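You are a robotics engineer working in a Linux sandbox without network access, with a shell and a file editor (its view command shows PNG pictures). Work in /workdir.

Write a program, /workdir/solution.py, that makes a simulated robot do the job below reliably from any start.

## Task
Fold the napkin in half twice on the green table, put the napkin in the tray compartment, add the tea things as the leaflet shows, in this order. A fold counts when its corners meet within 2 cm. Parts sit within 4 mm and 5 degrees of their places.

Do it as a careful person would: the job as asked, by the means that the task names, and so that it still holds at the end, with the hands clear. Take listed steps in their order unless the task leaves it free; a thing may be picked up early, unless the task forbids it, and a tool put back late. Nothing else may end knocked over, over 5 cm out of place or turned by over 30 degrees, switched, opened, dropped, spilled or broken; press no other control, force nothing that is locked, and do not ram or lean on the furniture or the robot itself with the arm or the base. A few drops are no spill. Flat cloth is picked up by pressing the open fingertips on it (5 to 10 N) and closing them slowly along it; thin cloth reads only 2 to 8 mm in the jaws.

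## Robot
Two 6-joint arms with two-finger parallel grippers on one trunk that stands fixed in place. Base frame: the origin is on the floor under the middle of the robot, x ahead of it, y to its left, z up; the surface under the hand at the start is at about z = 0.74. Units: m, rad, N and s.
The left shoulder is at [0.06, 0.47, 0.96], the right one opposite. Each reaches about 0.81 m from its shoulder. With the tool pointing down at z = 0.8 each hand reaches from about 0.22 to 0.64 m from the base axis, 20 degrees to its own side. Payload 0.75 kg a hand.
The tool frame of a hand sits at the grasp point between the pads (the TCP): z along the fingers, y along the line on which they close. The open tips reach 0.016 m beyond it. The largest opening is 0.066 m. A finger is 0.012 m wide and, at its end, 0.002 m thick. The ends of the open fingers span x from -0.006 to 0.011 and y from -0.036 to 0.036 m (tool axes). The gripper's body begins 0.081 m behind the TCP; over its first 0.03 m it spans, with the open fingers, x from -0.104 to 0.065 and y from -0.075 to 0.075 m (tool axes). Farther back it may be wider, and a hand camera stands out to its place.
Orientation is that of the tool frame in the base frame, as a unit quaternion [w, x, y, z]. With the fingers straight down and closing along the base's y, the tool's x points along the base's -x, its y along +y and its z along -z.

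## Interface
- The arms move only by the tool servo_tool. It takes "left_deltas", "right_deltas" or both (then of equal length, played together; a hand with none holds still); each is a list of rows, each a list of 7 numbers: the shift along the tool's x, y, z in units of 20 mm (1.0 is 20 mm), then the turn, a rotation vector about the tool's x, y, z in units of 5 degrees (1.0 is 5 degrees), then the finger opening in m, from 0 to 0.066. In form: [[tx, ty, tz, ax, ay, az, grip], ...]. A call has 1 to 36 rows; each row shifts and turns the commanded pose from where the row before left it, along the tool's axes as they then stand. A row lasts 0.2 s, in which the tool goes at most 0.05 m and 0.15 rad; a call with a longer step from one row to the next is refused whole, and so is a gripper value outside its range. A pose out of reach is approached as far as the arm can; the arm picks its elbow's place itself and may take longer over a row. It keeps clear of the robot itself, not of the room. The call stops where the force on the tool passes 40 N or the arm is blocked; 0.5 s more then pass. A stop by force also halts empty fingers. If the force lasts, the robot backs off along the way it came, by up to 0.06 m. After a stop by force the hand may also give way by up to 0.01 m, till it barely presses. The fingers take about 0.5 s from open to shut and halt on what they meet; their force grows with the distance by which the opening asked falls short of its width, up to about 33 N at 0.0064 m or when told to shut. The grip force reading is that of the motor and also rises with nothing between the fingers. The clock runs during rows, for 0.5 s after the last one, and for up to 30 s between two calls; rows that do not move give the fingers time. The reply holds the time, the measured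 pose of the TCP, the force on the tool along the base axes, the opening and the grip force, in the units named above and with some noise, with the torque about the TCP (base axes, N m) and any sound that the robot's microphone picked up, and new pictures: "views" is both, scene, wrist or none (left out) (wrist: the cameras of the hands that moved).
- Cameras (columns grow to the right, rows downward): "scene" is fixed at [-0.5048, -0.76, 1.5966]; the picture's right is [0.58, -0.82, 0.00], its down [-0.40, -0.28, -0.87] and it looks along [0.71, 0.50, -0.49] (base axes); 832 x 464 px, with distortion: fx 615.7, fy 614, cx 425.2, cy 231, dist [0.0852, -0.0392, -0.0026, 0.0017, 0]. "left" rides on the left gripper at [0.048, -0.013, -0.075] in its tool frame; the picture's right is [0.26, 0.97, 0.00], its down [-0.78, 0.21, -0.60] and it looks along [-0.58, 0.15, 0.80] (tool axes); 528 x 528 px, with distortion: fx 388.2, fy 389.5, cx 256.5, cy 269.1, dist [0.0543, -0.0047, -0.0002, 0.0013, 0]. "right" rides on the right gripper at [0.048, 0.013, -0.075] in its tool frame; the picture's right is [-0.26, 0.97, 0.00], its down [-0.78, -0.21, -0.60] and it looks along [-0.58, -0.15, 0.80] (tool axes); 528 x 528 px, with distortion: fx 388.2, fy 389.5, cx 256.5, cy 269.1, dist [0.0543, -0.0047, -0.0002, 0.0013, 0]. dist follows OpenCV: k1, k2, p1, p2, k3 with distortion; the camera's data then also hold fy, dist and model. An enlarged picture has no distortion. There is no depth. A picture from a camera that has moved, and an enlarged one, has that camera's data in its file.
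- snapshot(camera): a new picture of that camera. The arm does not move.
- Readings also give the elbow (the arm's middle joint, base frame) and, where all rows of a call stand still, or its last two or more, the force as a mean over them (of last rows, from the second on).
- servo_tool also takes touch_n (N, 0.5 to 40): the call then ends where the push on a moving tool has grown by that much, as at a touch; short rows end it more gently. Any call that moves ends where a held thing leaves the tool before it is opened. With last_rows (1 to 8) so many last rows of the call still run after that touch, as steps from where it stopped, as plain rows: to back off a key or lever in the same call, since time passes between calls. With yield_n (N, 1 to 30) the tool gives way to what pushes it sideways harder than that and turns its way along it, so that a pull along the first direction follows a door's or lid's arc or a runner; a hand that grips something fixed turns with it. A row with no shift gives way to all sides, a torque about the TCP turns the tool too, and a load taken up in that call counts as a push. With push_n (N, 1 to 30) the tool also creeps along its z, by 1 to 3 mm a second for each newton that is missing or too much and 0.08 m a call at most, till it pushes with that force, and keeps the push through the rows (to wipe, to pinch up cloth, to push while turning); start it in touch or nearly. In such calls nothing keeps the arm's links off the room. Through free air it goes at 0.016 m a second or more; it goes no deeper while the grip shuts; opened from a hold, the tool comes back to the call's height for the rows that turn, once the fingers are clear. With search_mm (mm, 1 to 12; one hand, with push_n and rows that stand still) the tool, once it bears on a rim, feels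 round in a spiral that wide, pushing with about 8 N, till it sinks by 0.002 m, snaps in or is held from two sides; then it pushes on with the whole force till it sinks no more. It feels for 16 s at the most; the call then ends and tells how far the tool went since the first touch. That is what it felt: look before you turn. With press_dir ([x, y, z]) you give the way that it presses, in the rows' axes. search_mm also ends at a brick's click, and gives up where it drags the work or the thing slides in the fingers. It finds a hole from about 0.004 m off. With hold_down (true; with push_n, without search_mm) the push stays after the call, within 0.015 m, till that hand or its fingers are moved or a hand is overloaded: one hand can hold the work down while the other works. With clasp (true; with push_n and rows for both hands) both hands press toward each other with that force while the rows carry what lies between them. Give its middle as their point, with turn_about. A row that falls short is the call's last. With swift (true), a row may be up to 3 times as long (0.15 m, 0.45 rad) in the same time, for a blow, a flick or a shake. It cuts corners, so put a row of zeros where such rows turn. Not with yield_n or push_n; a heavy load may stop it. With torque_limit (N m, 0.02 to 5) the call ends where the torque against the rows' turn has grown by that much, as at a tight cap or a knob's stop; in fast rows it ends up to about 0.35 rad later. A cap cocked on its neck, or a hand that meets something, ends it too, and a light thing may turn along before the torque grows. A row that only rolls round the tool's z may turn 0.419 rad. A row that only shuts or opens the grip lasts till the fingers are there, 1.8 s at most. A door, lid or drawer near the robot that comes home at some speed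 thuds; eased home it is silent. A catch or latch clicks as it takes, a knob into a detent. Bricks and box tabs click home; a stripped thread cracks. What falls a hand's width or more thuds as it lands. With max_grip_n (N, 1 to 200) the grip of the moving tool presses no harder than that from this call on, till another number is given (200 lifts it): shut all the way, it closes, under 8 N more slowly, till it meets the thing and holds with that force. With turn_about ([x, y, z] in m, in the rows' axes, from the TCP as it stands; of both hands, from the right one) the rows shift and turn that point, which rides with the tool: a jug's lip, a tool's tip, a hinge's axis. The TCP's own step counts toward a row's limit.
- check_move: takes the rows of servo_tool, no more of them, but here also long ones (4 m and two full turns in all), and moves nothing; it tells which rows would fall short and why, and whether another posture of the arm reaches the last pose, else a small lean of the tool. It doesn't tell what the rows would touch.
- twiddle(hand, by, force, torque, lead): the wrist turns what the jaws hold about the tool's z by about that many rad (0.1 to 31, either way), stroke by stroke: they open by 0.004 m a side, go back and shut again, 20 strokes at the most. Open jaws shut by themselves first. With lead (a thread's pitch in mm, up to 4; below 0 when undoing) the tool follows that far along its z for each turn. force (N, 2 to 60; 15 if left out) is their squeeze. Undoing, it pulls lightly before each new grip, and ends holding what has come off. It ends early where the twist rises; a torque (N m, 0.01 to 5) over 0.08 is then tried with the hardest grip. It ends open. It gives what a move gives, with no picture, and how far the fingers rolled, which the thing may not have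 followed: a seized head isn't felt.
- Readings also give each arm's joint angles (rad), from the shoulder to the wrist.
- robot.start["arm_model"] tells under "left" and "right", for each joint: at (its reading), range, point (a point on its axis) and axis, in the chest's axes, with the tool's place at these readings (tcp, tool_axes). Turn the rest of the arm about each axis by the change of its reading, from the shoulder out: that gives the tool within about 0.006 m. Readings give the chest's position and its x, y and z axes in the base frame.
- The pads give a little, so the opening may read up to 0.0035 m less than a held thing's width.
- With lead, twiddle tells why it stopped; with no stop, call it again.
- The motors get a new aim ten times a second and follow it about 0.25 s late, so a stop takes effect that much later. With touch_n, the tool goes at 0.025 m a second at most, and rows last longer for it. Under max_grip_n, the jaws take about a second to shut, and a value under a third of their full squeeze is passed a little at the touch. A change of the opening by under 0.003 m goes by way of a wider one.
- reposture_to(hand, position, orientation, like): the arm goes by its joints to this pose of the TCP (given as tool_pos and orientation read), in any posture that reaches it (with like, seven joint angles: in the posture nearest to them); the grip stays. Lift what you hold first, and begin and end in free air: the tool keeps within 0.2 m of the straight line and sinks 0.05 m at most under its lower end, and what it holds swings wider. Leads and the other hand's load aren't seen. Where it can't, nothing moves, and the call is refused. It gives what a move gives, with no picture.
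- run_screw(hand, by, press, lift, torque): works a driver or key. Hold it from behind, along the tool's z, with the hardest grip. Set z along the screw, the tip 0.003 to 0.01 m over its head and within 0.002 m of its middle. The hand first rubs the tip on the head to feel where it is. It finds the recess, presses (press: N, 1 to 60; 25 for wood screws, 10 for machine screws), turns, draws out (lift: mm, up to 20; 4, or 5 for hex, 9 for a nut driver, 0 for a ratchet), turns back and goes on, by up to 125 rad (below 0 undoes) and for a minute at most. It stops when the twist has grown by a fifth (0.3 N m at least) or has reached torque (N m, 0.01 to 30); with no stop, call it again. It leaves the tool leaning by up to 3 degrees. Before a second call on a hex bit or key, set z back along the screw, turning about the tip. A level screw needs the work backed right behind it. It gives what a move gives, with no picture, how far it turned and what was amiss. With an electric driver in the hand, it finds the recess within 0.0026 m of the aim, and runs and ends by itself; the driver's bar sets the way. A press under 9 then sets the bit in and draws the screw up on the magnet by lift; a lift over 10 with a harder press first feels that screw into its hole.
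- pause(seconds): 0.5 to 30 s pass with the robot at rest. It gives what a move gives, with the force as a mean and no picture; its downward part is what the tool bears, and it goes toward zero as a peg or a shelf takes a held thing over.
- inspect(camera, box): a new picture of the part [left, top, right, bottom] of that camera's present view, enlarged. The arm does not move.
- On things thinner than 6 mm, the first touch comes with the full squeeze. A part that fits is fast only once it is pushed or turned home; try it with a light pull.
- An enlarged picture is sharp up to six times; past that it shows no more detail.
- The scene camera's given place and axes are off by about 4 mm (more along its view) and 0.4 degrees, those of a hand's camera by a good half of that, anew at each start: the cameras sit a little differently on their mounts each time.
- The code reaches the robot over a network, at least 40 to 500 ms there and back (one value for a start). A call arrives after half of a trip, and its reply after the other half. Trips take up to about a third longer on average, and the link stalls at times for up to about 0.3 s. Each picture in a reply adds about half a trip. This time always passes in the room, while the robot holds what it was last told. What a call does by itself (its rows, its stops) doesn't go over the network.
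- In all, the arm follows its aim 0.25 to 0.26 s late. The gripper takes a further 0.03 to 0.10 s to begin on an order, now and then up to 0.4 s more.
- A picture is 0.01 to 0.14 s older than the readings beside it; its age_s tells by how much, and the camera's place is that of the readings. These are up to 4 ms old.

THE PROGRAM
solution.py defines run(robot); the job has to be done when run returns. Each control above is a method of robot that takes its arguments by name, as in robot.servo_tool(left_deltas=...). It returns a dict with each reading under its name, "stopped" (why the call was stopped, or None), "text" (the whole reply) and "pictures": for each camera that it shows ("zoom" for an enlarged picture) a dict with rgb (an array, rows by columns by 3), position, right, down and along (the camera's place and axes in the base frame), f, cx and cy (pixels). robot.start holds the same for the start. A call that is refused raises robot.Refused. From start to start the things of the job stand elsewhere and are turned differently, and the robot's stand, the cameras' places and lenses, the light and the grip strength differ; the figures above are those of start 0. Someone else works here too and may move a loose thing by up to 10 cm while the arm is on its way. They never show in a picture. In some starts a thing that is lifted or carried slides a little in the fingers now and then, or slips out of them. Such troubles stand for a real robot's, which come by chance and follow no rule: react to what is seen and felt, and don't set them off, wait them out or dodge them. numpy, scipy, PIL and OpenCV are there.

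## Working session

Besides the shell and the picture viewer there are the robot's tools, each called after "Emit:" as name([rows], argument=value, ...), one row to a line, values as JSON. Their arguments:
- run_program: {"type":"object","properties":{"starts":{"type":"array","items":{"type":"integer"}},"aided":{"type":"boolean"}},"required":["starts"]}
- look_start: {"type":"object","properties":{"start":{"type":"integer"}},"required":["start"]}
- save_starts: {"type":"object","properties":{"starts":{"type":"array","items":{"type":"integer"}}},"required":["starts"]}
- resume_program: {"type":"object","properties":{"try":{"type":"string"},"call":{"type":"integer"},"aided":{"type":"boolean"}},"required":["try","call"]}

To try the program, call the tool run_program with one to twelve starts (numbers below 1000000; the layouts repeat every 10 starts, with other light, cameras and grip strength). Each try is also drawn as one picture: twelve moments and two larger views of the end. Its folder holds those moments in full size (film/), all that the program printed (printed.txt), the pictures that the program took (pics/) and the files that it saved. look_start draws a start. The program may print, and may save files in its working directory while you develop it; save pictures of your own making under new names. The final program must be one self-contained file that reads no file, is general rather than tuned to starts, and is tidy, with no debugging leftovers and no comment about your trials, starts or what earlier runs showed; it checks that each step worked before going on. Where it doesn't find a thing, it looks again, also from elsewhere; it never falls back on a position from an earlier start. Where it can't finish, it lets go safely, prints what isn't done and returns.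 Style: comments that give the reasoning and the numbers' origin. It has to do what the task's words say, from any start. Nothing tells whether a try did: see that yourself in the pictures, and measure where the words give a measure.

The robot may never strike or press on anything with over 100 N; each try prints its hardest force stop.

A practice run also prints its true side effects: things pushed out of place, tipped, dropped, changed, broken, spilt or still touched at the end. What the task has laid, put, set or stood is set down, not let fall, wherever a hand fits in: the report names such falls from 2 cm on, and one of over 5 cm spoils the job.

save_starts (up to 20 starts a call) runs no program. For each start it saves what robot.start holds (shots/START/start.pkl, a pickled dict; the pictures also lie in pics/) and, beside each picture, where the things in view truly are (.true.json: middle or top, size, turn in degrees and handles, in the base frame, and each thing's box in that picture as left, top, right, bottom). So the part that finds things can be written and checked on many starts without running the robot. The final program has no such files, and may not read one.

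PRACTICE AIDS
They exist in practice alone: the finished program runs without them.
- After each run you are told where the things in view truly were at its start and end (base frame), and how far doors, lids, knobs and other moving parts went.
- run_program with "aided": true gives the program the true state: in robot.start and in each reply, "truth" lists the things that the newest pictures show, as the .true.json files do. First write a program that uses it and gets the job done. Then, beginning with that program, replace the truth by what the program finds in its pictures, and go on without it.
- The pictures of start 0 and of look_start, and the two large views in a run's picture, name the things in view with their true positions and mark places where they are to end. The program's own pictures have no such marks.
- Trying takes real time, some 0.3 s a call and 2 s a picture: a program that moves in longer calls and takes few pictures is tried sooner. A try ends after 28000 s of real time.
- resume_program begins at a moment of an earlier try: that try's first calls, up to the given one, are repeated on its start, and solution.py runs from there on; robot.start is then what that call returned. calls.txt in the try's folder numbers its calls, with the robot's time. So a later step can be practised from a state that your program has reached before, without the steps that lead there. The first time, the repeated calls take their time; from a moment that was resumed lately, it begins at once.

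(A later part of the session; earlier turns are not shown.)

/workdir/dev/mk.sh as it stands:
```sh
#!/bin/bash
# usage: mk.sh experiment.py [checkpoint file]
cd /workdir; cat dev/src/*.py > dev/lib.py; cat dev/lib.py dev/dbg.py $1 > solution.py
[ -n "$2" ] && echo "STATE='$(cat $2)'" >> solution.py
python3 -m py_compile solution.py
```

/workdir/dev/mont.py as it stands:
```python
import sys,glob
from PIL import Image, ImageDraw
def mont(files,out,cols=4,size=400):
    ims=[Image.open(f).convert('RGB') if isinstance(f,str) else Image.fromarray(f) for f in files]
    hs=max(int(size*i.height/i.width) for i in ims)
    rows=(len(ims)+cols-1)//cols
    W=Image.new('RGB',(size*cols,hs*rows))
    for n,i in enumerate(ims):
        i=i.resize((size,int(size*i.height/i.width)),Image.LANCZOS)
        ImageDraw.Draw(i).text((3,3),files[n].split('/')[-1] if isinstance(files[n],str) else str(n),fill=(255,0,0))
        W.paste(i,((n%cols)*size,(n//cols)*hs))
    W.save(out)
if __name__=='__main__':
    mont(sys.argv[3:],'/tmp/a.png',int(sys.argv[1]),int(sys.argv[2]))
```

```bash
cd /workdir; ls; ls dev dev/src; wc -l dev/src/*.py; cat dev/var.sh; cat dev/logs.sh
```

```text
__pycache__
dev
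pics
runs
shots
solution.py
start0
dev:
M.npy
cal.py
cl.py
corners.py
dbg.py
e1.py
e10b.py
e11b.py
e12b.py
e13b.py
e14b.py
e15b.py
e16b.py
e17b.py
e18b.py
e19b.py
e2.py
e20b.py
e21b.py
e22b.py
e23b.py
e24b.py
e25b.py
e26b.py
e27b.py
e28b.py
e29b.py
e3.py
e30b.py
e4.py
e5.py
e6.py
e7.py
e8.py
e9b.py
f.sh
fit.py
fits.py
hooks.py
last.sh
lib.py
lib0.py
logs.sh
mk.sh
mont.py
off.py
shapetest.py
src
src_041
src_050b
stage2.py
stage3.py
stages.py
sub.py
tp.pkl
truepose.py
undef.py
var.sh

dev/src:
a_geom.py
b_arm.py
c_calib.py
d_see.py
e_tray.py
f_napkin.py
g_tea.py
h_run.py
  148 dev/src/a_geom.py
  372 dev/src/b_arm.py
  177 dev/src/c_calib.py
  233 dev/src/d_see.py
   61 dev/src/e_tray.py
  286 dev/src/f_napkin.py
  439 dev/src/g_tea.py
   45 dev/src/h_run.py
 1761 total
#!/bin/bash
# var.sh body.py "PAR dict" [ckpt] ["'run',call"]
cd /workdir; (cat dev/hooks.py $1; echo "PAR=$2"; [ -n "$4" ] && echo "REPLAY=($4)") > /tmp/exp.py; dev/mk.sh /tmp/exp.py $3
#!/bin/bash
# logs.sh [grep pattern] : logs of the latest run_program call; montage of its s*.png
rm -f /tmp/a.png; cd /workdir; n=$(ls -d runs/* | tail -1 | cut -d_ -f1)
for d in ${n}_*; do echo "== $d"; grep -E "${1:-.}" $d/log.txt | grep -v '^  \|^Trace\|CKPT' | cut -c1-190 | sed 's/\b0\.\([0-9]\)/.\1/g; s/, /,/g; s/  */ /g'; done
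python3 dev/mont.py ${2:-6} ${3:-300} $(ls ${n}_*/s[0-9]*${4}*.png) 2>/dev/null; true
```

```bash
cd /workdir/dev; cat src/f_napkin.py
```

```text
# ---------------------------------------------------------------- the napkin
#
# Pinching crumples this cloth, so corners are never pinched. Both hands pinch the line of the
# fold and lift it until the halves hang side by side, which brings their corners together.
# Then they draw it along while they lower it, so that it comes to lie from the corners on.

NAPKIN = 0.32                            # its side
TOE = np.array([0.008, 0.0, 0.0156])     # the corner of a fingertip that a leaning hand stands on


class Cloth:
    """The smallest rectangle round the napkin, and the views that show it there."""

    def __init__(self, grid, outline, views):
        cell, size, angle = cv2.minAreaRect(outline)
        self.outline = points = grid.point(outline)
        self.views = views
        # The far corners are the ones that have to meet, and they lie flat, unlike a fold.
        left, right = (points[np.argsort(points @ along(wrap(angle, 90) + a))[-5:]].mean(0) for a in (45, -45))
        self.heading = bearing(left - right) - 90 if max(size) * grid.step > 0.25 else wrap(angle, 90)
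        self.ahead, self.left = along(self.heading), along(self.heading + 90)
        self.depth, self.width = (np.ptp(points @ way) for way in (self.ahead, self.left))
        self.middle, self.far = grid.point(cell), (left + right) / 2
        self.fill = cv2.contourArea(cv2.convexHull(outline)) / (size[0] * size[1])

    def folds(self):
        """How often it has been neatly folded in half; None if it lies any other way.

        A fold's ridge takes up as much as 3 cm of a half; corners 2 cm apart add 1 cm to it."""
        sides = np.array([self.depth, self.width])
        whole, halved = np.abs(sides - NAPKIN + 0.01) < 0.03, np.abs(sides - NAPKIN / 2 + 0.012) < 0.026
        return int(halved.sum()) if (whole | halved).all() and self.fill > 0.85 else None


def outline_cloth(views, middle):
    """The napkin as these views show it on the level of this point, or None."""
    grid = Grid(middle, 0.33, 0.001)
    pixels = [view.project(grid.points()) for view in views]

    def shown(hues, brightness):
        return np.array([view.sample(p, coloured(view, hues) * view.clear * (view.rgb[..., 1] > brightness)) > 0.5
                         for view, p in zip(views, pixels)])

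    seen = shown(" ".join(HUES), -1)
    ground = cv2.morphologyEx(np.uint8(shown("table wood", 60).any(0)), cv2.MORPH_OPEN, grid.disc(0.006))
    if not ground.any():
        return None
    on_table = cv2.fillConvexPoly(0 * ground, cv2.convexHull(cv2.findNonZero(ground)), 1)
    # What stands up from the table lands elsewhere in each view, so all of them have to agree.
    white = (shown("grey", 100) | ~seen).all(0) * seen.any(0) * on_table
    # Closing bridges the 6 mm stripe that parts the hem from the rest.
    white = cv2.morphologyEx(white, cv2.MORPH_CLOSE, grid.disc(0.014))
    printed = shown("yellow lime pink", 0).any(0)
    best, most = None, 400
    for contour in cv2.findContours(white, cv2.RETR_EXTERNAL, cv2.CHAIN_APPROX_NONE)[0]:
        # The leaflet is white, too, but has far less colour on it.
        if cv2.contourArea(contour) > 4000:
            count = printed[cv2.fillPoly(0 * white, [contour], 1) > 0].sum()
            if count > most:
                best, most = Cloth(grid, contour[:, 0], views), count
    return best


def find_cloth(rig, around):
    """Look at the napkin on the table from both sides, till it is in the middle of the views."""
    cloth = None
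    for aside in ((0, 0, 0), (0.08, 0, 0), (-0.08, 0.1, 0), (0, -0.2, 0)):
        around = cloth.middle if cloth else around + aside
        rig.go({arm: [arm.stretched(around + [-0.05, 0.18 * SIDE[name], 0.24], attitude(-78 * SIDE[name]))]
                for name, arm in rig.arms.items()}, speed=0.2, grip=OPEN, rest=2)
        cloth = outline_cloth([rig.look(name) for name in rig.arms], around)
        if cloth and norm(cloth.middle - around) < 0.05:
            return cloth
    raise Trouble("the napkin was not found")


def find_table_edge(cloth):
    """How near the robot (x) the table is seen to reach in front of the napkin."""
    xs = np.arange(cloth.middle[0] - cloth.depth / 2 - 0.012, 0.1, -0.002)
    points = np.array([[[x, cloth.middle[1] + y, cloth.middle[2]] for y in np.linspace(-0.25, 0.25, 51)] for x in xs])
    green = sum(view.sample(view.project(points), coloured(view, "table") * view.clear * (view.rgb[..., 1] > 70))
                for view in cloth.views)
    return xs[max(np.argmin(np.r_[green.sum(1) > 1.5, False]) - 1, 0)]


def print_shift(cloth, view, point):
    """By how much a hand close above sees the print round a point off where it was surveyed.

    That is the hand's own error here. None if the print doesn't match: it has been moved."""
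    grid = Grid(point, 0.1, 0.001)
    images, seen = (np.array(x) for x in zip(*[v.from_above(grid) for v in cloth.views + [view]]))
    hues = np.array([cv2.GaussianBlur(np.diff(np.log(image + 8)), (0, 0), 1.5) for image in images])
    before = (hues[:-1] * seen[:-1, ..., None]).sum(0) / np.maximum(seen[:-1].sum(0), 1)[..., None]
    inner = np.s_[10:-10, 10:-10]
    usable = seen[-1] & (cv2.erode(np.uint8(seen[:-1].any(0)), grid.disc(0.02)) > 0)
    match = np.nan_to_num(cv2.matchTemplate(np.float32(before), hues[-1][inner], cv2.TM_CCOEFF_NORMED,
                                            mask=np.uint8(usable[inner])), posinf=0, neginf=0)
    _, best, _, cell = cv2.minMaxLoc(cv2.resize(match, None, fx=5, fy=5, interpolation=cv2.INTER_LANCZOS4))
    shift = np.r_[10 - (np.array(cell) - 2) / 5, 0] * grid.step
    NOTE("match", view.camera, best, shift)
    return shift if best > 0.6 and np.abs(shift).max() < 0.009 else None


def on_toe(point, axes):
    return point - axes @ TOE, axes


def pinch(rig, holds, single, sweep=None):
    """From just above, pinch the cloth at each hand's (point, axes); returns whether all hold.

    single says that it is one layer. The hands shift by sweep, if given, while their jaws close."""
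    def shifted(shift):
        return {arm: on_toe(point + shift, axes) for arm, (point, axes) in holds.items()}

    rig.trim(shifted(0.008 * UP), 0.001, 3)
    rig.move({arm: [pose] for arm, pose in shifted(0).items()}, speed=0.03, free=False)
    for force in (8, 6.5, 5, 4, 3):
        rig.press(holds, force)
        rows = max(1, round(max(arm.width for arm in holds) / (0.011 if sweep is None else 0.008)))
        # The robot may take the sliding cloth for a thing that is lost, or friction for a blow.
        if not rig.fingers(holds, 0.0065, rows, 0, None if sweep is None else shifted(sweep)):
            break
    # Jaws that shut while they rub on the table stall at a few newtons, unless a force is named.
    # A single layer needs the full squeeze not to slide, so the push is taken off first. More
    # layers have to be clamped while they are still pressed, or the inner ones drop out.
    if single:
        rig.press(holds, 0)
    rig.fingers(holds, 0, rest=1, max_grip_n=200 if single else 11)
    if not single:
        rig.press(holds, 0, rest=2)
    NOTE("pinch", [(arm.width, arm.squeeze) for arm in holds])
    if min(arm.width for arm in holds) > 0.0008:  # a doubled layer reads 1.4 mm or more
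        return True
    rig.fingers(holds, OPEN, rows=4, max_grip_n=200)
    return False


def fold(rig, cloth, holds, opening, shift, run):
    """Fold along the line through the holds. That line is laid down over the run, shifted by shift.

    Returns False, with the napkin not lifted, if it has been moved or could not be pinched."""
    def over(height):
        return {arm: [arm.stretched(point + height * UP, axes, TOE, hinge)] for arm, (point, axes) in holds.items()}

    def path(*stations):
        return {arm: [arm.stretched(point + shift + (share - 1) * run + height * UP,
                                    turn(hinge * np.radians(roll)) @ axes, TOE, hinge)
                      for share, height, roll in stations] for arm, (point, axes) in holds.items()}

    hinge = np.cross(UP, unit(run))
    hang = (NAPKIN - opening) / 2 - 0.005  # what lay under and between the fingers is in the jaws
    # The hems have to graze the table till they trail; landing steeply, they fold under.
    # The hands roll over, so that the ridge in their jaws comes to lie as well.
    lift = path((0, hang + 0.018, 25))
    lay = path((0.1, hang + 0.006, 25), (0.46, hang - 0.014, 25), (0.68, hang - 0.04, 25),
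               (0.86, 0.048, 25), (1, 0.008, 25))
    leave = path((1.06, 0.04, 25), (1.03, 0.09, 5))

    rig.go(over(0.04), grip=opening, speed=0.1, rest=2)
    for arm, (point, axes) in holds.items():
        error = print_shift(cloth, rig.look(arm.name), point)
        if error is None:
            return False
        holds[arm] = point + error, axes
    rig.go(over(0.016), speed=0.1, rest=1)
    if not pinch(rig, holds, cloth.folds() == 0):
        rig.go(over(0.06), speed=0.07)
        return False
    rig.go({arm: rise + lift[arm] for arm, rise in over(0.08).items()}, speed=0.07, rest=2)
    NOTE("up", [(arm.width, arm.squeeze) for arm in holds])
    rig.go(lay, speed=0.06, rest=1)
    NOTE("down", [(arm.width, arm.squeeze) for arm in holds])
    rig.fingers(holds, 0.02, rows=2, max_grip_n=200)  # any wider would push the layers apart
    rig.go(leave, speed=0.08)
    return True


def fold_first(rig, cloth):
    """Fold the far half onto the near one; returns where the napkin then is."""
    # The second fold needs both hands on one line, so the half is laid midway between the
    # shoulders, and as near them as the table's edge and the robot's platform (0.31 m) allow.
    end = np.array([max(find_table_edge(cloth) + 0.03, 0.315), 0, rig.table])
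    # The second fold draws the lower layer's corners back by about 5 mm, so that gets more length.
    line, holds = cloth.middle + 0.0025 * cloth.ahead, {}
    for name, arm in rig.arms.items():
        point = line + SIDE[name] * (cloth.width / 2 - 0.045) * cloth.left
        heading = cloth.heading - 90 * SIDE[name]
        holds[arm] = point, attitude(heading, max(12, arm.least_lean([point + 0.08 * UP], heading) or 0))
    rig.go({arm: [arm.stretched(point + 0.12 * UP, axes)] for arm, (point, axes) in holds.items()})
    done = fold(rig, cloth, holds, 0.045, end - cloth.middle, -0.27 * cloth.ahead)
    return end + [0.07, 0, 0] if done else cloth.middle


def fold_second(rig, cloth):
    """Fold the left half onto the right one; returns where the napkin then is."""
    far, near = (cloth.far - inset * cloth.ahead for inset in (0.028, 0.122))
    # With 33 degrees more lean, the near hand's camera box fits under the far hand's body.
    lean = min(rig.right.least_lean([far + 0.02 * UP], cloth.heading) or 0, 15)
    holds = {rig.right: (far, attitude(cloth.heading, lean)), rig.left: (near, attitude(cloth.heading, lean + 33))}
    beside = on_toe(near + [0, 0.22, 0.16], holds[rig.left][1])
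    rig.go({rig.left: [beside]}, speed=0.2)
    rig.go({rig.right: [rig.right.stretched(far + 0.06 * UP, holds[rig.right][1], TOE, cloth.ahead)]})
    rig.go({rig.left: [on_toe(near + [-0.015, 0, 0.06], holds[rig.left][1])]})
    # Only jaws opened all the way gather up enough of the inner layer to hold it.
    end = np.array([cloth.middle[0], -0.075, rig.table])
    done = fold(rig, cloth, holds, OPEN, end - cloth.middle, -0.23 * cloth.left)
    p, axes = rig.left.pose()
    rig.go({rig.left: [(p + [-0.015, 0, 0.01], axes), beside]})
    p, axes = rig.right.pose()
    rig.go({rig.right: [(p + [0, -0.12, 0.08], axes)]})
    return end + 0.065 * cloth.left if done else cloth.middle


def fold_napkin(rig, around):
    """Fold the napkin twice; returns it as it then lies."""
    for _ in range(7):
        cloth = find_cloth(rig, around)
        NOTE("cloth", cloth.middle, cloth.heading, cloth.depth, cloth.width, cloth.fill, cloth.folds())
        if cloth.folds() == 2:
            return cloth
        if cloth.folds() is None:
            raise Trouble("the napkin lies neither flat nor neatly folded")
        around = (fold_first, fold_second)[cloth.folds()](rig, cloth)
    raise Trouble("the napkin could not be pinched")


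def draw_napkin(rig, cloth, tray):
    """Take the folded napkin by the edge of its last fold and draw it into the compartment."""
    arm = rig.right

    def held(point, roll):
        return arm.stretched(point, turn(cloth.ahead * np.radians(roll)) @ attitude(cloth.heading), TOE, cloth.ahead)

    # Held 2 cm toward the first fold, which joins the layers, the napkin trails without fanning out.
    edge = cloth.middle - cloth.width / 2 * cloth.left - 0.02 * cloth.ahead
    edge[2] = rig.table + 0.002 + TRAY_FLOOR * (tray.distance(edge) < 0)
    rig.go({arm: [held(edge + 0.01 * cloth.left + 0.06 * UP, 6)]}, grip=OPEN, rest=2)
    view = rig.look(arm.name)
    insets = np.arange(-0.02, 0.025, 0.001)
    across = edge + insets[:, None, None] * cloth.left + np.linspace(-0.008, 0.008, 9)[:, None] * cloth.ahead
    bare = view.sample(view.project(across), coloured(view, "table wood")).mean(1)
    NOTE("edge", insets[0] + 0.001 * bare.sum())
    if not 5 < bare.sum() < 40 or print_shift(cloth, view, cloth.middle + 0.003 * UP) is None:
        return
    # One finger pins all four layers 27 mm from the edge and stays there, so they don't shear.
    # The other, rolled down onto the table, sweeps the fold up against it.
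    grip, sweep = edge + (insets[0] + 0.001 * bare.sum() + 0.0085) * cloth.left, 0.0175 * cloth.left
    rig.go({arm: [held(grip + 0.014 * UP, 6)]}, speed=0.1, grip=0.035, rest=1)
    if pinch(rig, {arm: (grip, held(grip, 6)[1])}, False, sweep):
        grip = grip + sweep
        end = tray.point(COMPARTMENT, TRAY_FLOOR) + at_height(grip - cloth.middle, 0) - 0.006 * (cloth.ahead + cloth.left)
        way = end - grip
        # Kept low, most of the napkin stays lying, so that its layers don't fall open.
        rig.go({arm: [held(grip + share * way + height * UP, 30)
                      for share, height in ((0.07, 0.023), (0.3, 0.038), (0.93, 0.033), (1, 0.008))]},
               speed=0.07, rest=1)
        NOTE("down", arm.width, arm.squeeze)
        rig.fingers([arm], 0.016, rows=2, max_grip_n=200)
        rig.go({arm: [held(end - 0.03 * cloth.left + height * UP, roll) for height, roll in ((0.04, 30), (0.12, 0))]},
               speed=0.1)
    else:
        rig.go({arm: [held(grip + 0.1 * UP, 0)]}, speed=0.1)


def stow_napkin(rig, cloth):
    """Put the folded napkin in the compartment; returns the tray."""
    rig.park(rig.left)
    tray = find_tray(rig)
    for _ in range(4):
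        draw_napkin(rig, cloth, tray)
        tray = find_tray(rig, tray)
        floor = tray.point(COMPARTMENT, TRAY_FLOOR)
        seen = outline_cloth([tray.view], floor)
        if seen and tray.distance(seen.middle) < 0:
            cloth = seen
            NOTE("stowed", cloth.middle - floor, cloth.heading, cloth.depth, cloth.width, cloth.fill, cloth.folds())
            if cloth.folds() != 2:
                raise Trouble("the napkin came undone on its way into the tray")
            if np.abs(tray.place(cloth.outline) - COMPARTMENT).max() < COMPARTMENT_SIDE / 2 + 0.004:
                return tray
        else:
            cloth = find_cloth(rig, at_height(cloth.middle, rig.table))
            rig.park(rig.left)
    raise Trouble("the napkin could not be put in the compartment")
```

```bash
cd /workdir/dev; cat src/a_geom.py src/b_arm.py
```

```text
from collections import namedtuple
from functools import lru_cache
from itertools import combinations, product

import cv2
import numpy as np

UP = np.array([0.0, 0.0, 1.0])
OPEN = 0.066                     # the largest opening of the jaws
TIP = np.array([0.003, 0.0, 0.016])  # midway between the fingers' ends, in tool axes
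SIDE = {"left": 1.0, "right": -1.0}


class Trouble(Exception):
    """A step could not be done; the text says which and why."""


# ---------------------------------------------------------------- geometry

def norm(v):
    return float(np.linalg.norm(v))


def unit(v):
    return v / np.maximum(np.linalg.norm(v, axis=-1, keepdims=True), 1e-12)


def turn(vector):
    """The rotation matrix of a rotation vector."""
    return cv2.Rodrigues(np.asarray(vector, float))[0]


def turn_of(matrix):
    """The rotation vector of a rotation matrix."""
    return cv2.Rodrigues(np.ascontiguousarray(matrix))[0].ravel()


def along(degrees):
    return np.array([np.cos(np.radians(degrees)), np.sin(np.radians(degrees)), 0.0])


def bearing(v):
    return float(np.degrees(np.arctan2(v[1], v[0])))


def wrap(degrees, period=360.0):
    return (degrees + period / 2) % period - period / 2


def at_height(point, z):
    return np.array([point[0], point[1], z], float)


def attitude(heading, lean=0.0):
    """Tool axes for fingers that point down, lean toward the heading and close across it.

    The hand's camera then looks toward the heading, too. Both are in degrees."""
    return turn(UP * np.radians(heading)) @ turn([0, -np.radians(lean), 0]) @ np.diag([-1.0, 1, -1])


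def best_fit(misfit, x, tolerance, rounds=6, prior=None, spread=None):
    """Gauss-Newton fit in which misfits far beyond the tolerance count ever less.

    The parameters are drawn toward prior (the first guess if left out) by their spread."""
    x = np.array(x, float)
    prior = x.copy() if prior is None else prior
    pull = np.ones(len(x)) if spread is None else np.asarray(spread, float) ** -2.0
    for _ in range(rounds):
        now = misfit(x)
        slopes = np.array([(misfit(x + step) - now) / 1e-5 for step in 1e-5 * np.eye(len(x))])
        weights = 1 / (1 + (now / max(tolerance, 1.5 * np.median(np.abs(now)))) ** 2)
        x -= np.linalg.solve(slopes * weights @ slopes.T + np.diag(pull),
                             slopes * weights @ now + pull * (x - prior))
    return x


class Grid:
    """A level raster on which pictures are laid out as if seen from straight above."""

    def __init__(self, middle, half, step):
        self.step, self.size = step, int(round(2 * half / step)) + 1
        self.origin = np.asarray(middle, float) - [half, half, 0]

    def point(self, cell):
        cell = np.asarray(cell, float)
        return self.origin + self.step * np.concatenate([cell, 0 * cell[..., :1]], -1)

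    def cell(self, point):
        return (np.asarray(point)[..., :2] - self.origin[:2]) / self.step

    def points(self):
        return self.point(np.stack(np.meshgrid(*[np.arange(self.size)] * 2), -1))

    def disc(self, diameter):
        size = int(diameter / self.step) | 1
        return cv2.getStructuringElement(cv2.MORPH_ELLIPSE, (size, size))


class View:
    """A picture, its lens, and its camera's pose both as read and as corrected."""

    def __init__(self, camera, picture):
        self.camera = camera
        self.rgb = np.asarray(picture["rgb"], np.float32)
        self.focal = np.array([picture["f"], picture.get("fy", picture["f"])], float)
        self.centre = np.array([picture["cx"], picture["cy"]], float)
        self.dist = np.array(picture.get("dist", np.zeros(5)), float)
        u, _, v = np.linalg.svd(np.array([picture[k] for k in ("right", "down", "along")], float).T)
        self.read = (np.array(picture["position"], float), u @ v)
        self.place, self.axes = self.read
        self.joints = None       # of the arm that carries the camera
        self.clear = np.ones(self.rgb.shape[:2], np.float32)  # 0 where the robot hides the view

    def balance(self, white):
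        """Take out the colour cast. The 8 keeps the grain of dark pixels out of the logarithms."""
        self.rgb = self.rgb / white
        self.logs = np.log(cv2.GaussianBlur(self.rgb, (0, 0), 0.7) + 8)
        self.hues = None

    def project(self, points, pose=None):
        place, axes = pose or (self.place, self.axes)
        c = (np.asarray(points, float) - place) @ axes
        x, y = (c[..., k] / np.maximum(c[..., 2], 1e-3) for k in (0, 1))
        k1, k2, p1, p2, k3 = self.dist
        r2 = np.minimum(x * x + y * y, 1.5)  # the lens formula only holds inside the picture
        radial = 1 + r2 * (k1 + r2 * (k2 + r2 * k3))
        xc, yc = np.clip(x, -1.3, 1.3), np.clip(y, -1.3, 1.3)
        u = x * radial + 2 * p1 * xc * yc + p2 * (r2 + 2 * xc * xc)
        v = y * radial + 2 * p2 * xc * yc + p1 * (r2 + 2 * yc * yc)
        return np.stack([u, v], -1) * self.focal + self.centre

    def sample(self, pixels, image=None):
        """The image's values at a 2-d array of pixels; 0 outside the picture."""
        pixels = np.clip(pixels, -9999, 9999).astype(np.float32)
        return cv2.remap(self.rgb if image is None else image, pixels, None, cv2.INTER_LINEAR)

    def from_above(self, grid):
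        """The picture laid out on the grid, and which cells it really shows."""
        pixels = self.project(grid.points())
        return self.sample(pixels), self.sample(pixels, self.clear) > 0.99

    def normals(self, points, tangents, pose=None):
        """Pixels of outline points, and the directions across the outline there."""
        pixels = self.project(points, pose)
        run = unit(self.project(points + 1e-4 * unit(tangents), pose) - pixels)
        return pixels, np.stack([-run[..., 1], run[..., 0]], -1)


# ---------------------------------------------------------------- one arm

# A finger's corners in tool axes, y counted from the jaw's face, and boxes round the hand's
# rail, body and two cameras. They come from the robot's description and from pictures.
FINGER = 1e-3 * np.array([[8.1, 0, 15.7], [8.1, 2.9, 15.7], [-1.6, 0, 15.7], [-1.6, 2.9, 15.7],
                          [12.1, 11.5, -4.5], [12.1, 0, -4.5], [-8.8, 0, -4.5],
                          [22, 31, -50], [22, 8, -50], [-25, 6, -50], [-25, 31, -50]])
HAND = 1e-3 * np.array([[[-25, -75, -111], [25, 75, -75]], [[-38, -38, -230], [38, 38, -81]],
                        [[25, -32, -125], [68, 32, -68]], [[-125, -45, -155], [-25, 45, -85]]])


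def box_corners(low, high):
    return np.array([[x, y, z] for x in (low[0], high[0]) for y in (low[1], high[1]) for z in (low[2], high[2])])


class Arm:
    """An arm's kinematics, the errors of its readings and the play that friction gives it."""

    JOINTS = [0, 1, 3, 4, 5, 6]  # of the seven angles that are read, the third is always 0
    # Likely sizes of the errors, after the robot's description: six joint zeros (rad), sag of
    # four joints (rad per m of lever), and the camera's shift (m) and turn (rad) on its mount.
    SPREAD = np.r_[0.02, 0.015, 0.015, 0.05, 0.04, 0.06, [0.02] * 4, [0.003] * 3, [0.005] * 3]
    # N m per rad, from how the force reading grows as the command sinks into the table.
    STIFFNESS = np.array([230.0, 230, 230, 80, 80, 80])

    def __init__(self, name, start):
        self.name = name
        model = start["arm_model"][name]
        chest = np.round(start["chest position"], 3)  # the trunk stands upright and still
        self.zero = np.array(model["at"])[self.JOINTS]
        self.limits = np.array(model["range"])[self.JOINTS]
        self.pivots = np.array(model["point"])[self.JOINTS] + chest
        self.hinges = unit(np.array(model["axis"])[self.JOINTS])
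        self.tcp = np.array(model["tcp"]) + chest
        u, _, v = np.linalg.svd(np.array(model["tool_axes"]).T)
        self.tool_axes = u @ v
        self.shoulder = self.pivots[1]
        self.errors = np.zeros(len(self.SPREAD))
        self.push = 0.0          # the force with which the tool is to press down
        self.bias = np.zeros(6)  # by how much commands have to differ from the angles wanted
        self.update(start)
        self.grip = OPEN if self.width > 0.06 else self.width
        self.restart(*self.chain(self.joints - self.droop(self.joints))[:2])

    def update(self, reply):
        self.width = float(reply[self.name + "_grip_width"])
        self.squeeze = float(reply[self.name + "_grip_force"])
        self.force = np.array(reply[self.name + "_force"], float)
        self.elbow = np.array(reply[self.name + "_elbow"], float)
        # The angles are rounded to 1 mrad, the position to 0.1 mm, so the latter refines them.
        joints = np.array(reply[self.name + "_joint angles"], float)[self.JOINTS]
        position, _, jacobian = self.chain(joints)
        self.joints = joints + np.linalg.pinv(jacobian[:3]) @ (reply[self.name + "_tool_pos"] - position)

    def chain(self, joints):
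        """The tool's position, axes and Jacobian at these angles."""
        rotation, shift, hinges, pivots = np.eye(3), np.zeros(3), [], []
        for hinge, pivot, angle in zip(self.hinges, self.pivots, joints - self.zero):
            hinges.append(rotation @ hinge)
            pivots.append(rotation @ pivot + shift)
            step = turn(hinge * angle)
            shift = shift + rotation @ (pivot - step @ pivot)
            rotation = rotation @ step
        position = rotation @ self.tcp + shift
        jacobian = np.hstack([np.cross(hinges, position - np.array(pivots)), hinges]).T
        return position, rotation @ self.tool_axes, jacobian

    def solve(self, position, axes, joints):
        """The angles, near the given ones, that put the tool at this pose."""
        for _ in range(60):
            p, r, jacobian = self.chain(joints)
            miss = np.r_[position - p, turn_of(axes @ r.T)]
            if norm(miss) < 3e-5:
                return joints
            step = np.linalg.solve(jacobian.T @ jacobian + 1e-6 * np.eye(6), jacobian.T @ miss)
            joints = joints + step * min(1.0, 0.4 / norm(step))
        raise Trouble(f"the {self.name} hand can't reach {np.round(position, 3)}")

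    def misread(self, joints, errors=None):
        """By how much the true angles exceed these readings."""
        errors = self.errors if errors is None else errors
        return errors[:6] - np.r_[0, errors[6:10], 0] * self.chain(joints)[2][2]

    def pose(self, joints=None, errors=None):
        """Where the tool truly is."""
        joints = self.joints if joints is None else joints
        return self.chain(joints + self.misread(joints, errors))[:2]

    def mount(self, view, errors=None):
        """The camera's true place and axes in the tool's frame."""
        errors = self.errors if errors is None else errors
        p, r, _ = self.chain(view.joints)
        return r.T @ (view.read[0] - p) + errors[10:13], turn(errors[13:]) @ r.T @ view.read[1]

    def camera_pose(self, view, errors=None):
        p, r = self.pose(view.joints, errors)
        place, axes = self.mount(view, errors)
        return p + r @ place, r @ axes

    def fingers(self):
        """The corners of both fingers."""
        p, r = self.pose()
        return [p + ((FINGER + [0, self.width / 2, 0]) * [1, side, 1]) @ r.T for side in (1, -1)]

    def links(self):
        """The corners of boxes round the hand's body and round the forearm."""
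        p, r = self.pose()
        cube = box_corners(-0.035 * np.ones(3), 0.035 * np.ones(3))
        return [p + box_corners(*box) @ r.T for box in HAND] + [np.r_[p - 0.2 * r[:, 2] + cube, self.elbow + cube]]

    def outward(self, point):
        """The heading from the shoulder to this point."""
        return bearing(np.asarray(point)[:2] - self.shoulder[:2])

    def reaches(self, position, axes):
        """Whether the pose is reached 0.04 rad off the joints' ends and with a bent elbow."""
        wrist = position - 0.2 * axes[:, 2]  # the wrist's centre is 0.2 m behind the TCP
        if not 0.17 < norm(wrist - self.shoulder) < 0.594:  # 0.606 m with the arm stretched
            return False
        seed = np.array([0, 0.6, 1.3, 0, 1.3, 0.0])
        seed[0] = self.hinges[0, 2] * np.radians(self.outward(wrist))
        seed[5] = self.hinges[0, 2] * np.radians(wrap(self.outward(wrist) + 90 - bearing(axes[:, 1])))
        try:
            joints = self.solve(position, axes, seed)
        except Trouble:
            return False
        joints = joints - self.misread(joints)
        inside = (joints > self.limits[:, 0] + 0.04) & (joints < self.limits[:, 1] - 0.04)
        return bool(inside.all() and joints[4] > 0.25)  # a straight wrist is singular

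    def least_lean(self, points, heading, offset=TIP):
        """The smallest lean with which the tool's point at offset reaches all points, or None."""
        for lean in range(0, 66, 3):
            axes = attitude(heading, lean)
            if all(self.reaches(p - axes @ offset, axes) for p in points):
                return lean
        return None

    def stretched(self, point, axes, offset=TIP, hinge=None):
        """The pose with the tool's point at offset on this point, tilted as far as reach demands."""
        outward = np.cross(along(self.outward(point)), UP)
        hinge = outward if hinge is None else hinge * np.sign(hinge @ outward)
        for angle in np.radians(np.arange(0, 46, 2.5)):
            tilted = turn(hinge * angle) @ axes
            if self.reaches(point - tilted @ offset, tilted):
                return point - tilted @ offset, tilted
        raise Trouble(f"the {self.name} hand can't reach {np.round(point, 3)}")

    # A joint only starts to move once its command is ahead of it by its play, and the
    # shoulder also droops under the arm's weight. Both were measured by comparing commands
    # with readings all over the workspace; both grow with the shoulder's lever.

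    def droop(self, joints):
        return np.array([0, 0.05 * abs(self.chain(joints)[2][2, 1]), 0, 0, 0, 0])

    def play(self, joints):
        """A sixth less than the measured play, so that corrections don't overshoot."""
        lever = min(abs(self.chain(joints)[2][2, 1]), 0.58)
        return np.array([0.0025, 0.004 + 0.028 * lever, 0.0062, 0.001, 0.003, 0.002])

    def restart(self, position, axes):
        """Take this as the commanded pose, with the joints anywhere in their play."""
        self.command = (position, axes)
        self.aim = self.solve(position, axes, self.joints)
        self.goal, self.ahead = self.joints, np.zeros(6)

    def settle(self):
        """At rest in free air: plan on from where the arm is, and allow for what it is off."""
        self.goal = self.joints
        self.bias = self.aim - self.goal + self.droop(self.goal) - self.ahead * self.play(self.goal)

    def command_for(self, position, axes):
        """The pose to command next, so that the tool truly gets to the given one."""
        misread = self.misread(self.goal)
        goal = self.solve(position, axes, self.goal + misread) - misread
        if (goal < self.limits[:, 0] - 0.1).any() or (goal > self.limits[:, 1] + 0.1).any():
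            raise Trouble(f"the {self.name} arm would run into a joint's end")
        # The play is crossed within two encoder counts (3 mrad) of a joint's turning back.
        self.ahead = np.clip(self.ahead + (goal - self.goal) / 0.0015, -1, 1)
        self.goal = goal
        self.aim = (goal + self.bias - self.droop(goal) + self.ahead * self.play(goal)
                    - self.push * self.chain(goal)[2][2] / self.STIFFNESS)
        return self.chain(self.aim)[:2]


def between(a, b, share):
    """The pose this share of the way from a to b."""
    return a[0] + share * (b[0] - a[0]), a[1] @ turn(share * turn_of(a[1].T @ b[1]))


def steps_between(a, b, shift, angle):
    return max(1, int(np.ceil(max(norm(b[0] - a[0]) / shift, norm(turn_of(a[1].T @ b[1])) / angle))))


# ---------------------------------------------------------------- the whole robot

class Rig:
    """Moves the hands to true poses and takes pictures with true camera poses."""

    def __init__(self, robot):
        self.robot = robot
        self.left, self.right = Arm("left", robot.start), Arm("right", robot.start)
        self.arms = {"left": self.left, "right": self.right}
        self.scene_errors = np.zeros(6)
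        self.scene = View("scene", robot.start["pictures"]["scene"])
        self.table = 0.74        # roughly, as told; the calibration measures it
        self.white = {}          # what white looks like to each camera

    def other(self, arm):
        return self.right if arm is self.left else self.left

    def move(self, paths, speed=0.15, grip=None, rest=0, free=True, **options):
        """Take hands through their lists of poses together; returns why it stopped, if it did.

        grip is the opening to reach by the end. free=False says that the hand ends up touching
        something: the lag is then a push, and must not be taken for an error to correct."""
        last = {arm: arm.pose(arm.goal) for arm in paths}
        plan = {arm: [arm.command] for arm in paths}
        before = {arm: (arm.goal, arm.ahead, arm.aim) for arm in paths}
        try:
            for poses in zip(*paths.values()):
                goals = dict(zip(paths, poses))
                count = max(steps_between(last[a], goals[a], 0.2 * speed, 0.12) for a in paths)
                for k in range(1, count + 1):
                    elbows = {a: a.goal[2] for a in paths}
                    ends = {a: a.command_for(*between(last[a], goals[a], k / count)) for a in paths}
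                    # A nearly straight elbow has to turn slowly, or its friction reads as a blow.
                    parts = max(1 + int(abs(a.goal[2] / elbows[a] - 1) / 0.15) for a in paths)
                    for arm, commands in plan.items():
                        commands += [between(commands[-1], ends[arm], (j + 1) / parts) for j in range(parts)]
                last = goals
        except Trouble:
            for arm in paths:
                arm.goal, arm.ahead, arm.aim = before[arm]
            raise
        rows = {}
        for arm, commands in plan.items():
            grips = np.linspace(arm.grip, arm.grip if grip is None else grip, len(commands))
            rows[arm] = list(zip(commands, grips))[1:]
            rows[arm] += rows[arm][-1:] * rest
        stopped = self.play(rows, **options)
        if free and not stopped:
            for arm in paths:
                arm.settle()
        return stopped

    def go(self, paths, speed=0.15, final=None, **options):
        """Like move, but sees it through: friction, or cloth that settles in the jaws, can set off
        a stop, so it goes on twice more at half the speed, unless the stop has the words final."""
        for _ in range(3):
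            arm = next(iter(paths))
            way = [arm.pose()] + paths[arm]
            stopped = self.move(paths, speed, **options)
            if not stopped or final and final in stopped:
                return stopped
            here = arm.pose()[0]
            leg = int(np.argmin([norm(a[0] - here) + norm(b[0] - here) - norm(a[0] - b[0])
                                 for a, b in zip(way, way[1:])]))
            paths, speed = {a: path[leg:] for a, path in paths.items()}, speed / 2
        raise Trouble("something is in a hand's way")

    def play(self, steps, **options):
        """Send rows of (commanded pose, opening), at most 36 in a call.

        Crossing the joints' play can make a step too long for one row (0.05 m, 0.15 rad)."""
        rows, last = {arm: [] for arm in steps}, [arm.command for arm in steps]
        for step in zip(*steps.values()):
            parts = max(steps_between(a, b, 0.049, 0.147) for a, (b, _) in zip(last, step))
            for arm, a, (b, grip) in zip(steps, last, step):
                rows[arm] += [(between(a, b, k / parts), grip) for k in range(1, parts)] + [(b, grip)]
            last = [pose for pose, _ in step]
        for first in range(0, len(next(iter(rows.values()))), 36):
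            deltas, ways = {}, {}
            for arm in rows:
                ways[arm] = [arm.command]
                deltas[arm.name + "_deltas"] = []
                for (position, axes), grip in rows[arm][first:first + 36]:
                    p, r = arm.command
                    row = np.r_[r.T @ (position - p) / 0.02, np.degrees(turn_of(r.T @ axes)) / 5,
                                np.clip(grip, 0, OPEN)]
                    deltas[arm.name + "_deltas"].append(row.round(6).tolist())
                    arm.command, arm.grip = (position, axes), row[6]
                    ways[arm].append(arm.command)
            reply = self.robot.servo_tool(**deltas, **options)
            for arm in self.arms.values():
                arm.update(reply)
            if reply["stopped"]:
                # The command is now the reading, or lies on its way as far as the tool has got.
                for arm, way in ways.items():
                    if rows[arm][0][1] != rows[arm][-1][1]:
                        arm.grip = arm.width  # the jaws were on their way, too
                    p, r, _ = arm.chain(arm.joints)
                    near = [between(a, b, s) for a, b in zip(way, way[1:]) for s in np.linspace(0, 1, 11)]
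                    if "measured one" in reply["stopped"]:
                        near = [(p, r)]
                    arm.restart(*min(near, key=lambda c: norm(c[0] - p) + 0.1 * norm(turn_of(r.T @ c[1]))))
                return reply["stopped"]
        return None

    def fingers(self, arms, opening, rows=1, rest=2, poses=None, **options):
        """Bring the jaws to this opening over so many rows; the hands stay, or go to the poses."""
        plan = {arm: [] for arm in arms}
        for arm in arms:
            start = arm.pose(arm.goal)
            for row, grip in enumerate(np.linspace(arm.grip, opening, rows + 1)[1:]):
                share = min(1.0, (row + 2) / rows)  # the soft arm needs a row's lead over the jaws
                plan[arm].append((arm.command_for(*between(start, poses[arm], share)) if poses else arm.command, grip))
            plan[arm] += plan[arm][-1:] * rest
        return self.play(plan, **options)

    def press(self, arms, force, rest=1):
        """Where the tools are, bring their downward push to this force over three rows.

        Each joint is wound up by its own share of the load, so the tool neither tilts nor skids."""
        rows = {arm: [] for arm in arms}
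        for arm in arms:
            pose = arm.pose(arm.goal)
            for arm.push in np.linspace(arm.push, force, 4)[1:]:
                rows[arm].append((arm.command_for(*pose), arm.grip))
            rows[arm] += rows[arm][-1:] * rest
        return self.play(rows)

    def trim(self, goals, within=0.001, tries=4):
        """Repeat the move to a pose in free air until the readings say that the tool is there."""
        for _ in range(tries):
            off = {arm: [goal] for arm, goal in goals.items()
                   if norm((arm.pose()[0] - goal[0]) * [1, 1, 0.5]) > within}
            if not off or self.move(off, speed=0.02, rest=1):
                return

    def park(self, *arms):
        """Raise hands (both, if none is named) out of the way, in front of their shoulders."""
        self.go({arm: [(at_height(arm.shoulder + [0.24, 0, 0], self.table + 0.3), attitude(0))]
                 for arm in arms or self.arms.values()}, speed=0.2)

    def locate(self, view):
        """Give a view its camera's true pose."""
        if view.camera == "scene":
            view.place = view.read[0] + self.scene_errors[:3]
            view.axes = turn(self.scene_errors[3:]) @ view.read[1]
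        else:
            view.place, view.axes = self.arms[view.camera].camera_pose(view)

    def look(self, camera, around=None, half=0.2):
        """A new picture; the scene camera's is enlarged to the square round a point if given."""
        if camera == "scene" and around is not None:
            box = self.scene.project(around + half * np.array([[1, 1, 0], [1, -1, 0], [-1, -1, 0], [-1, 1, 0]]))
            size = np.array(self.scene.rgb.shape[1::-1])
            low = np.clip(box.min(0), 0, size - 60)
            high = np.clip(box.max(0), low + 60, size)
            reply = self.robot.inspect(camera=camera, box=[int(v) for v in (*low, *high)])
            view = View(camera, reply["pictures"]["zoom"])
        else:
            view = View(camera, self.robot.snapshot(camera=camera)["pictures"][camera])
        if camera in self.arms:
            view.joints = self.arms[camera].joints
        view.balance(self.white.get(camera, 1.0))
        self.locate(view)
        self.mask_robot(view)
        return view

    def mask_robot(self, view):
        """Blank what hands and arms hide in the view."""
        for arm in self.arms.values():
            solids = arm.fingers() if arm.name == view.camera else arm.fingers() + arm.links()
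            for corners in solids:
                if ((corners - view.place) @ view.axes[:, 2]).min() > 0.01:
                    hull = cv2.convexHull(view.project(corners).round().astype(np.int32))
                    cv2.fillConvexPoly(view.clear, hull, 0)
                    cv2.polylines(view.clear, [hull], True, 0, 7)
```

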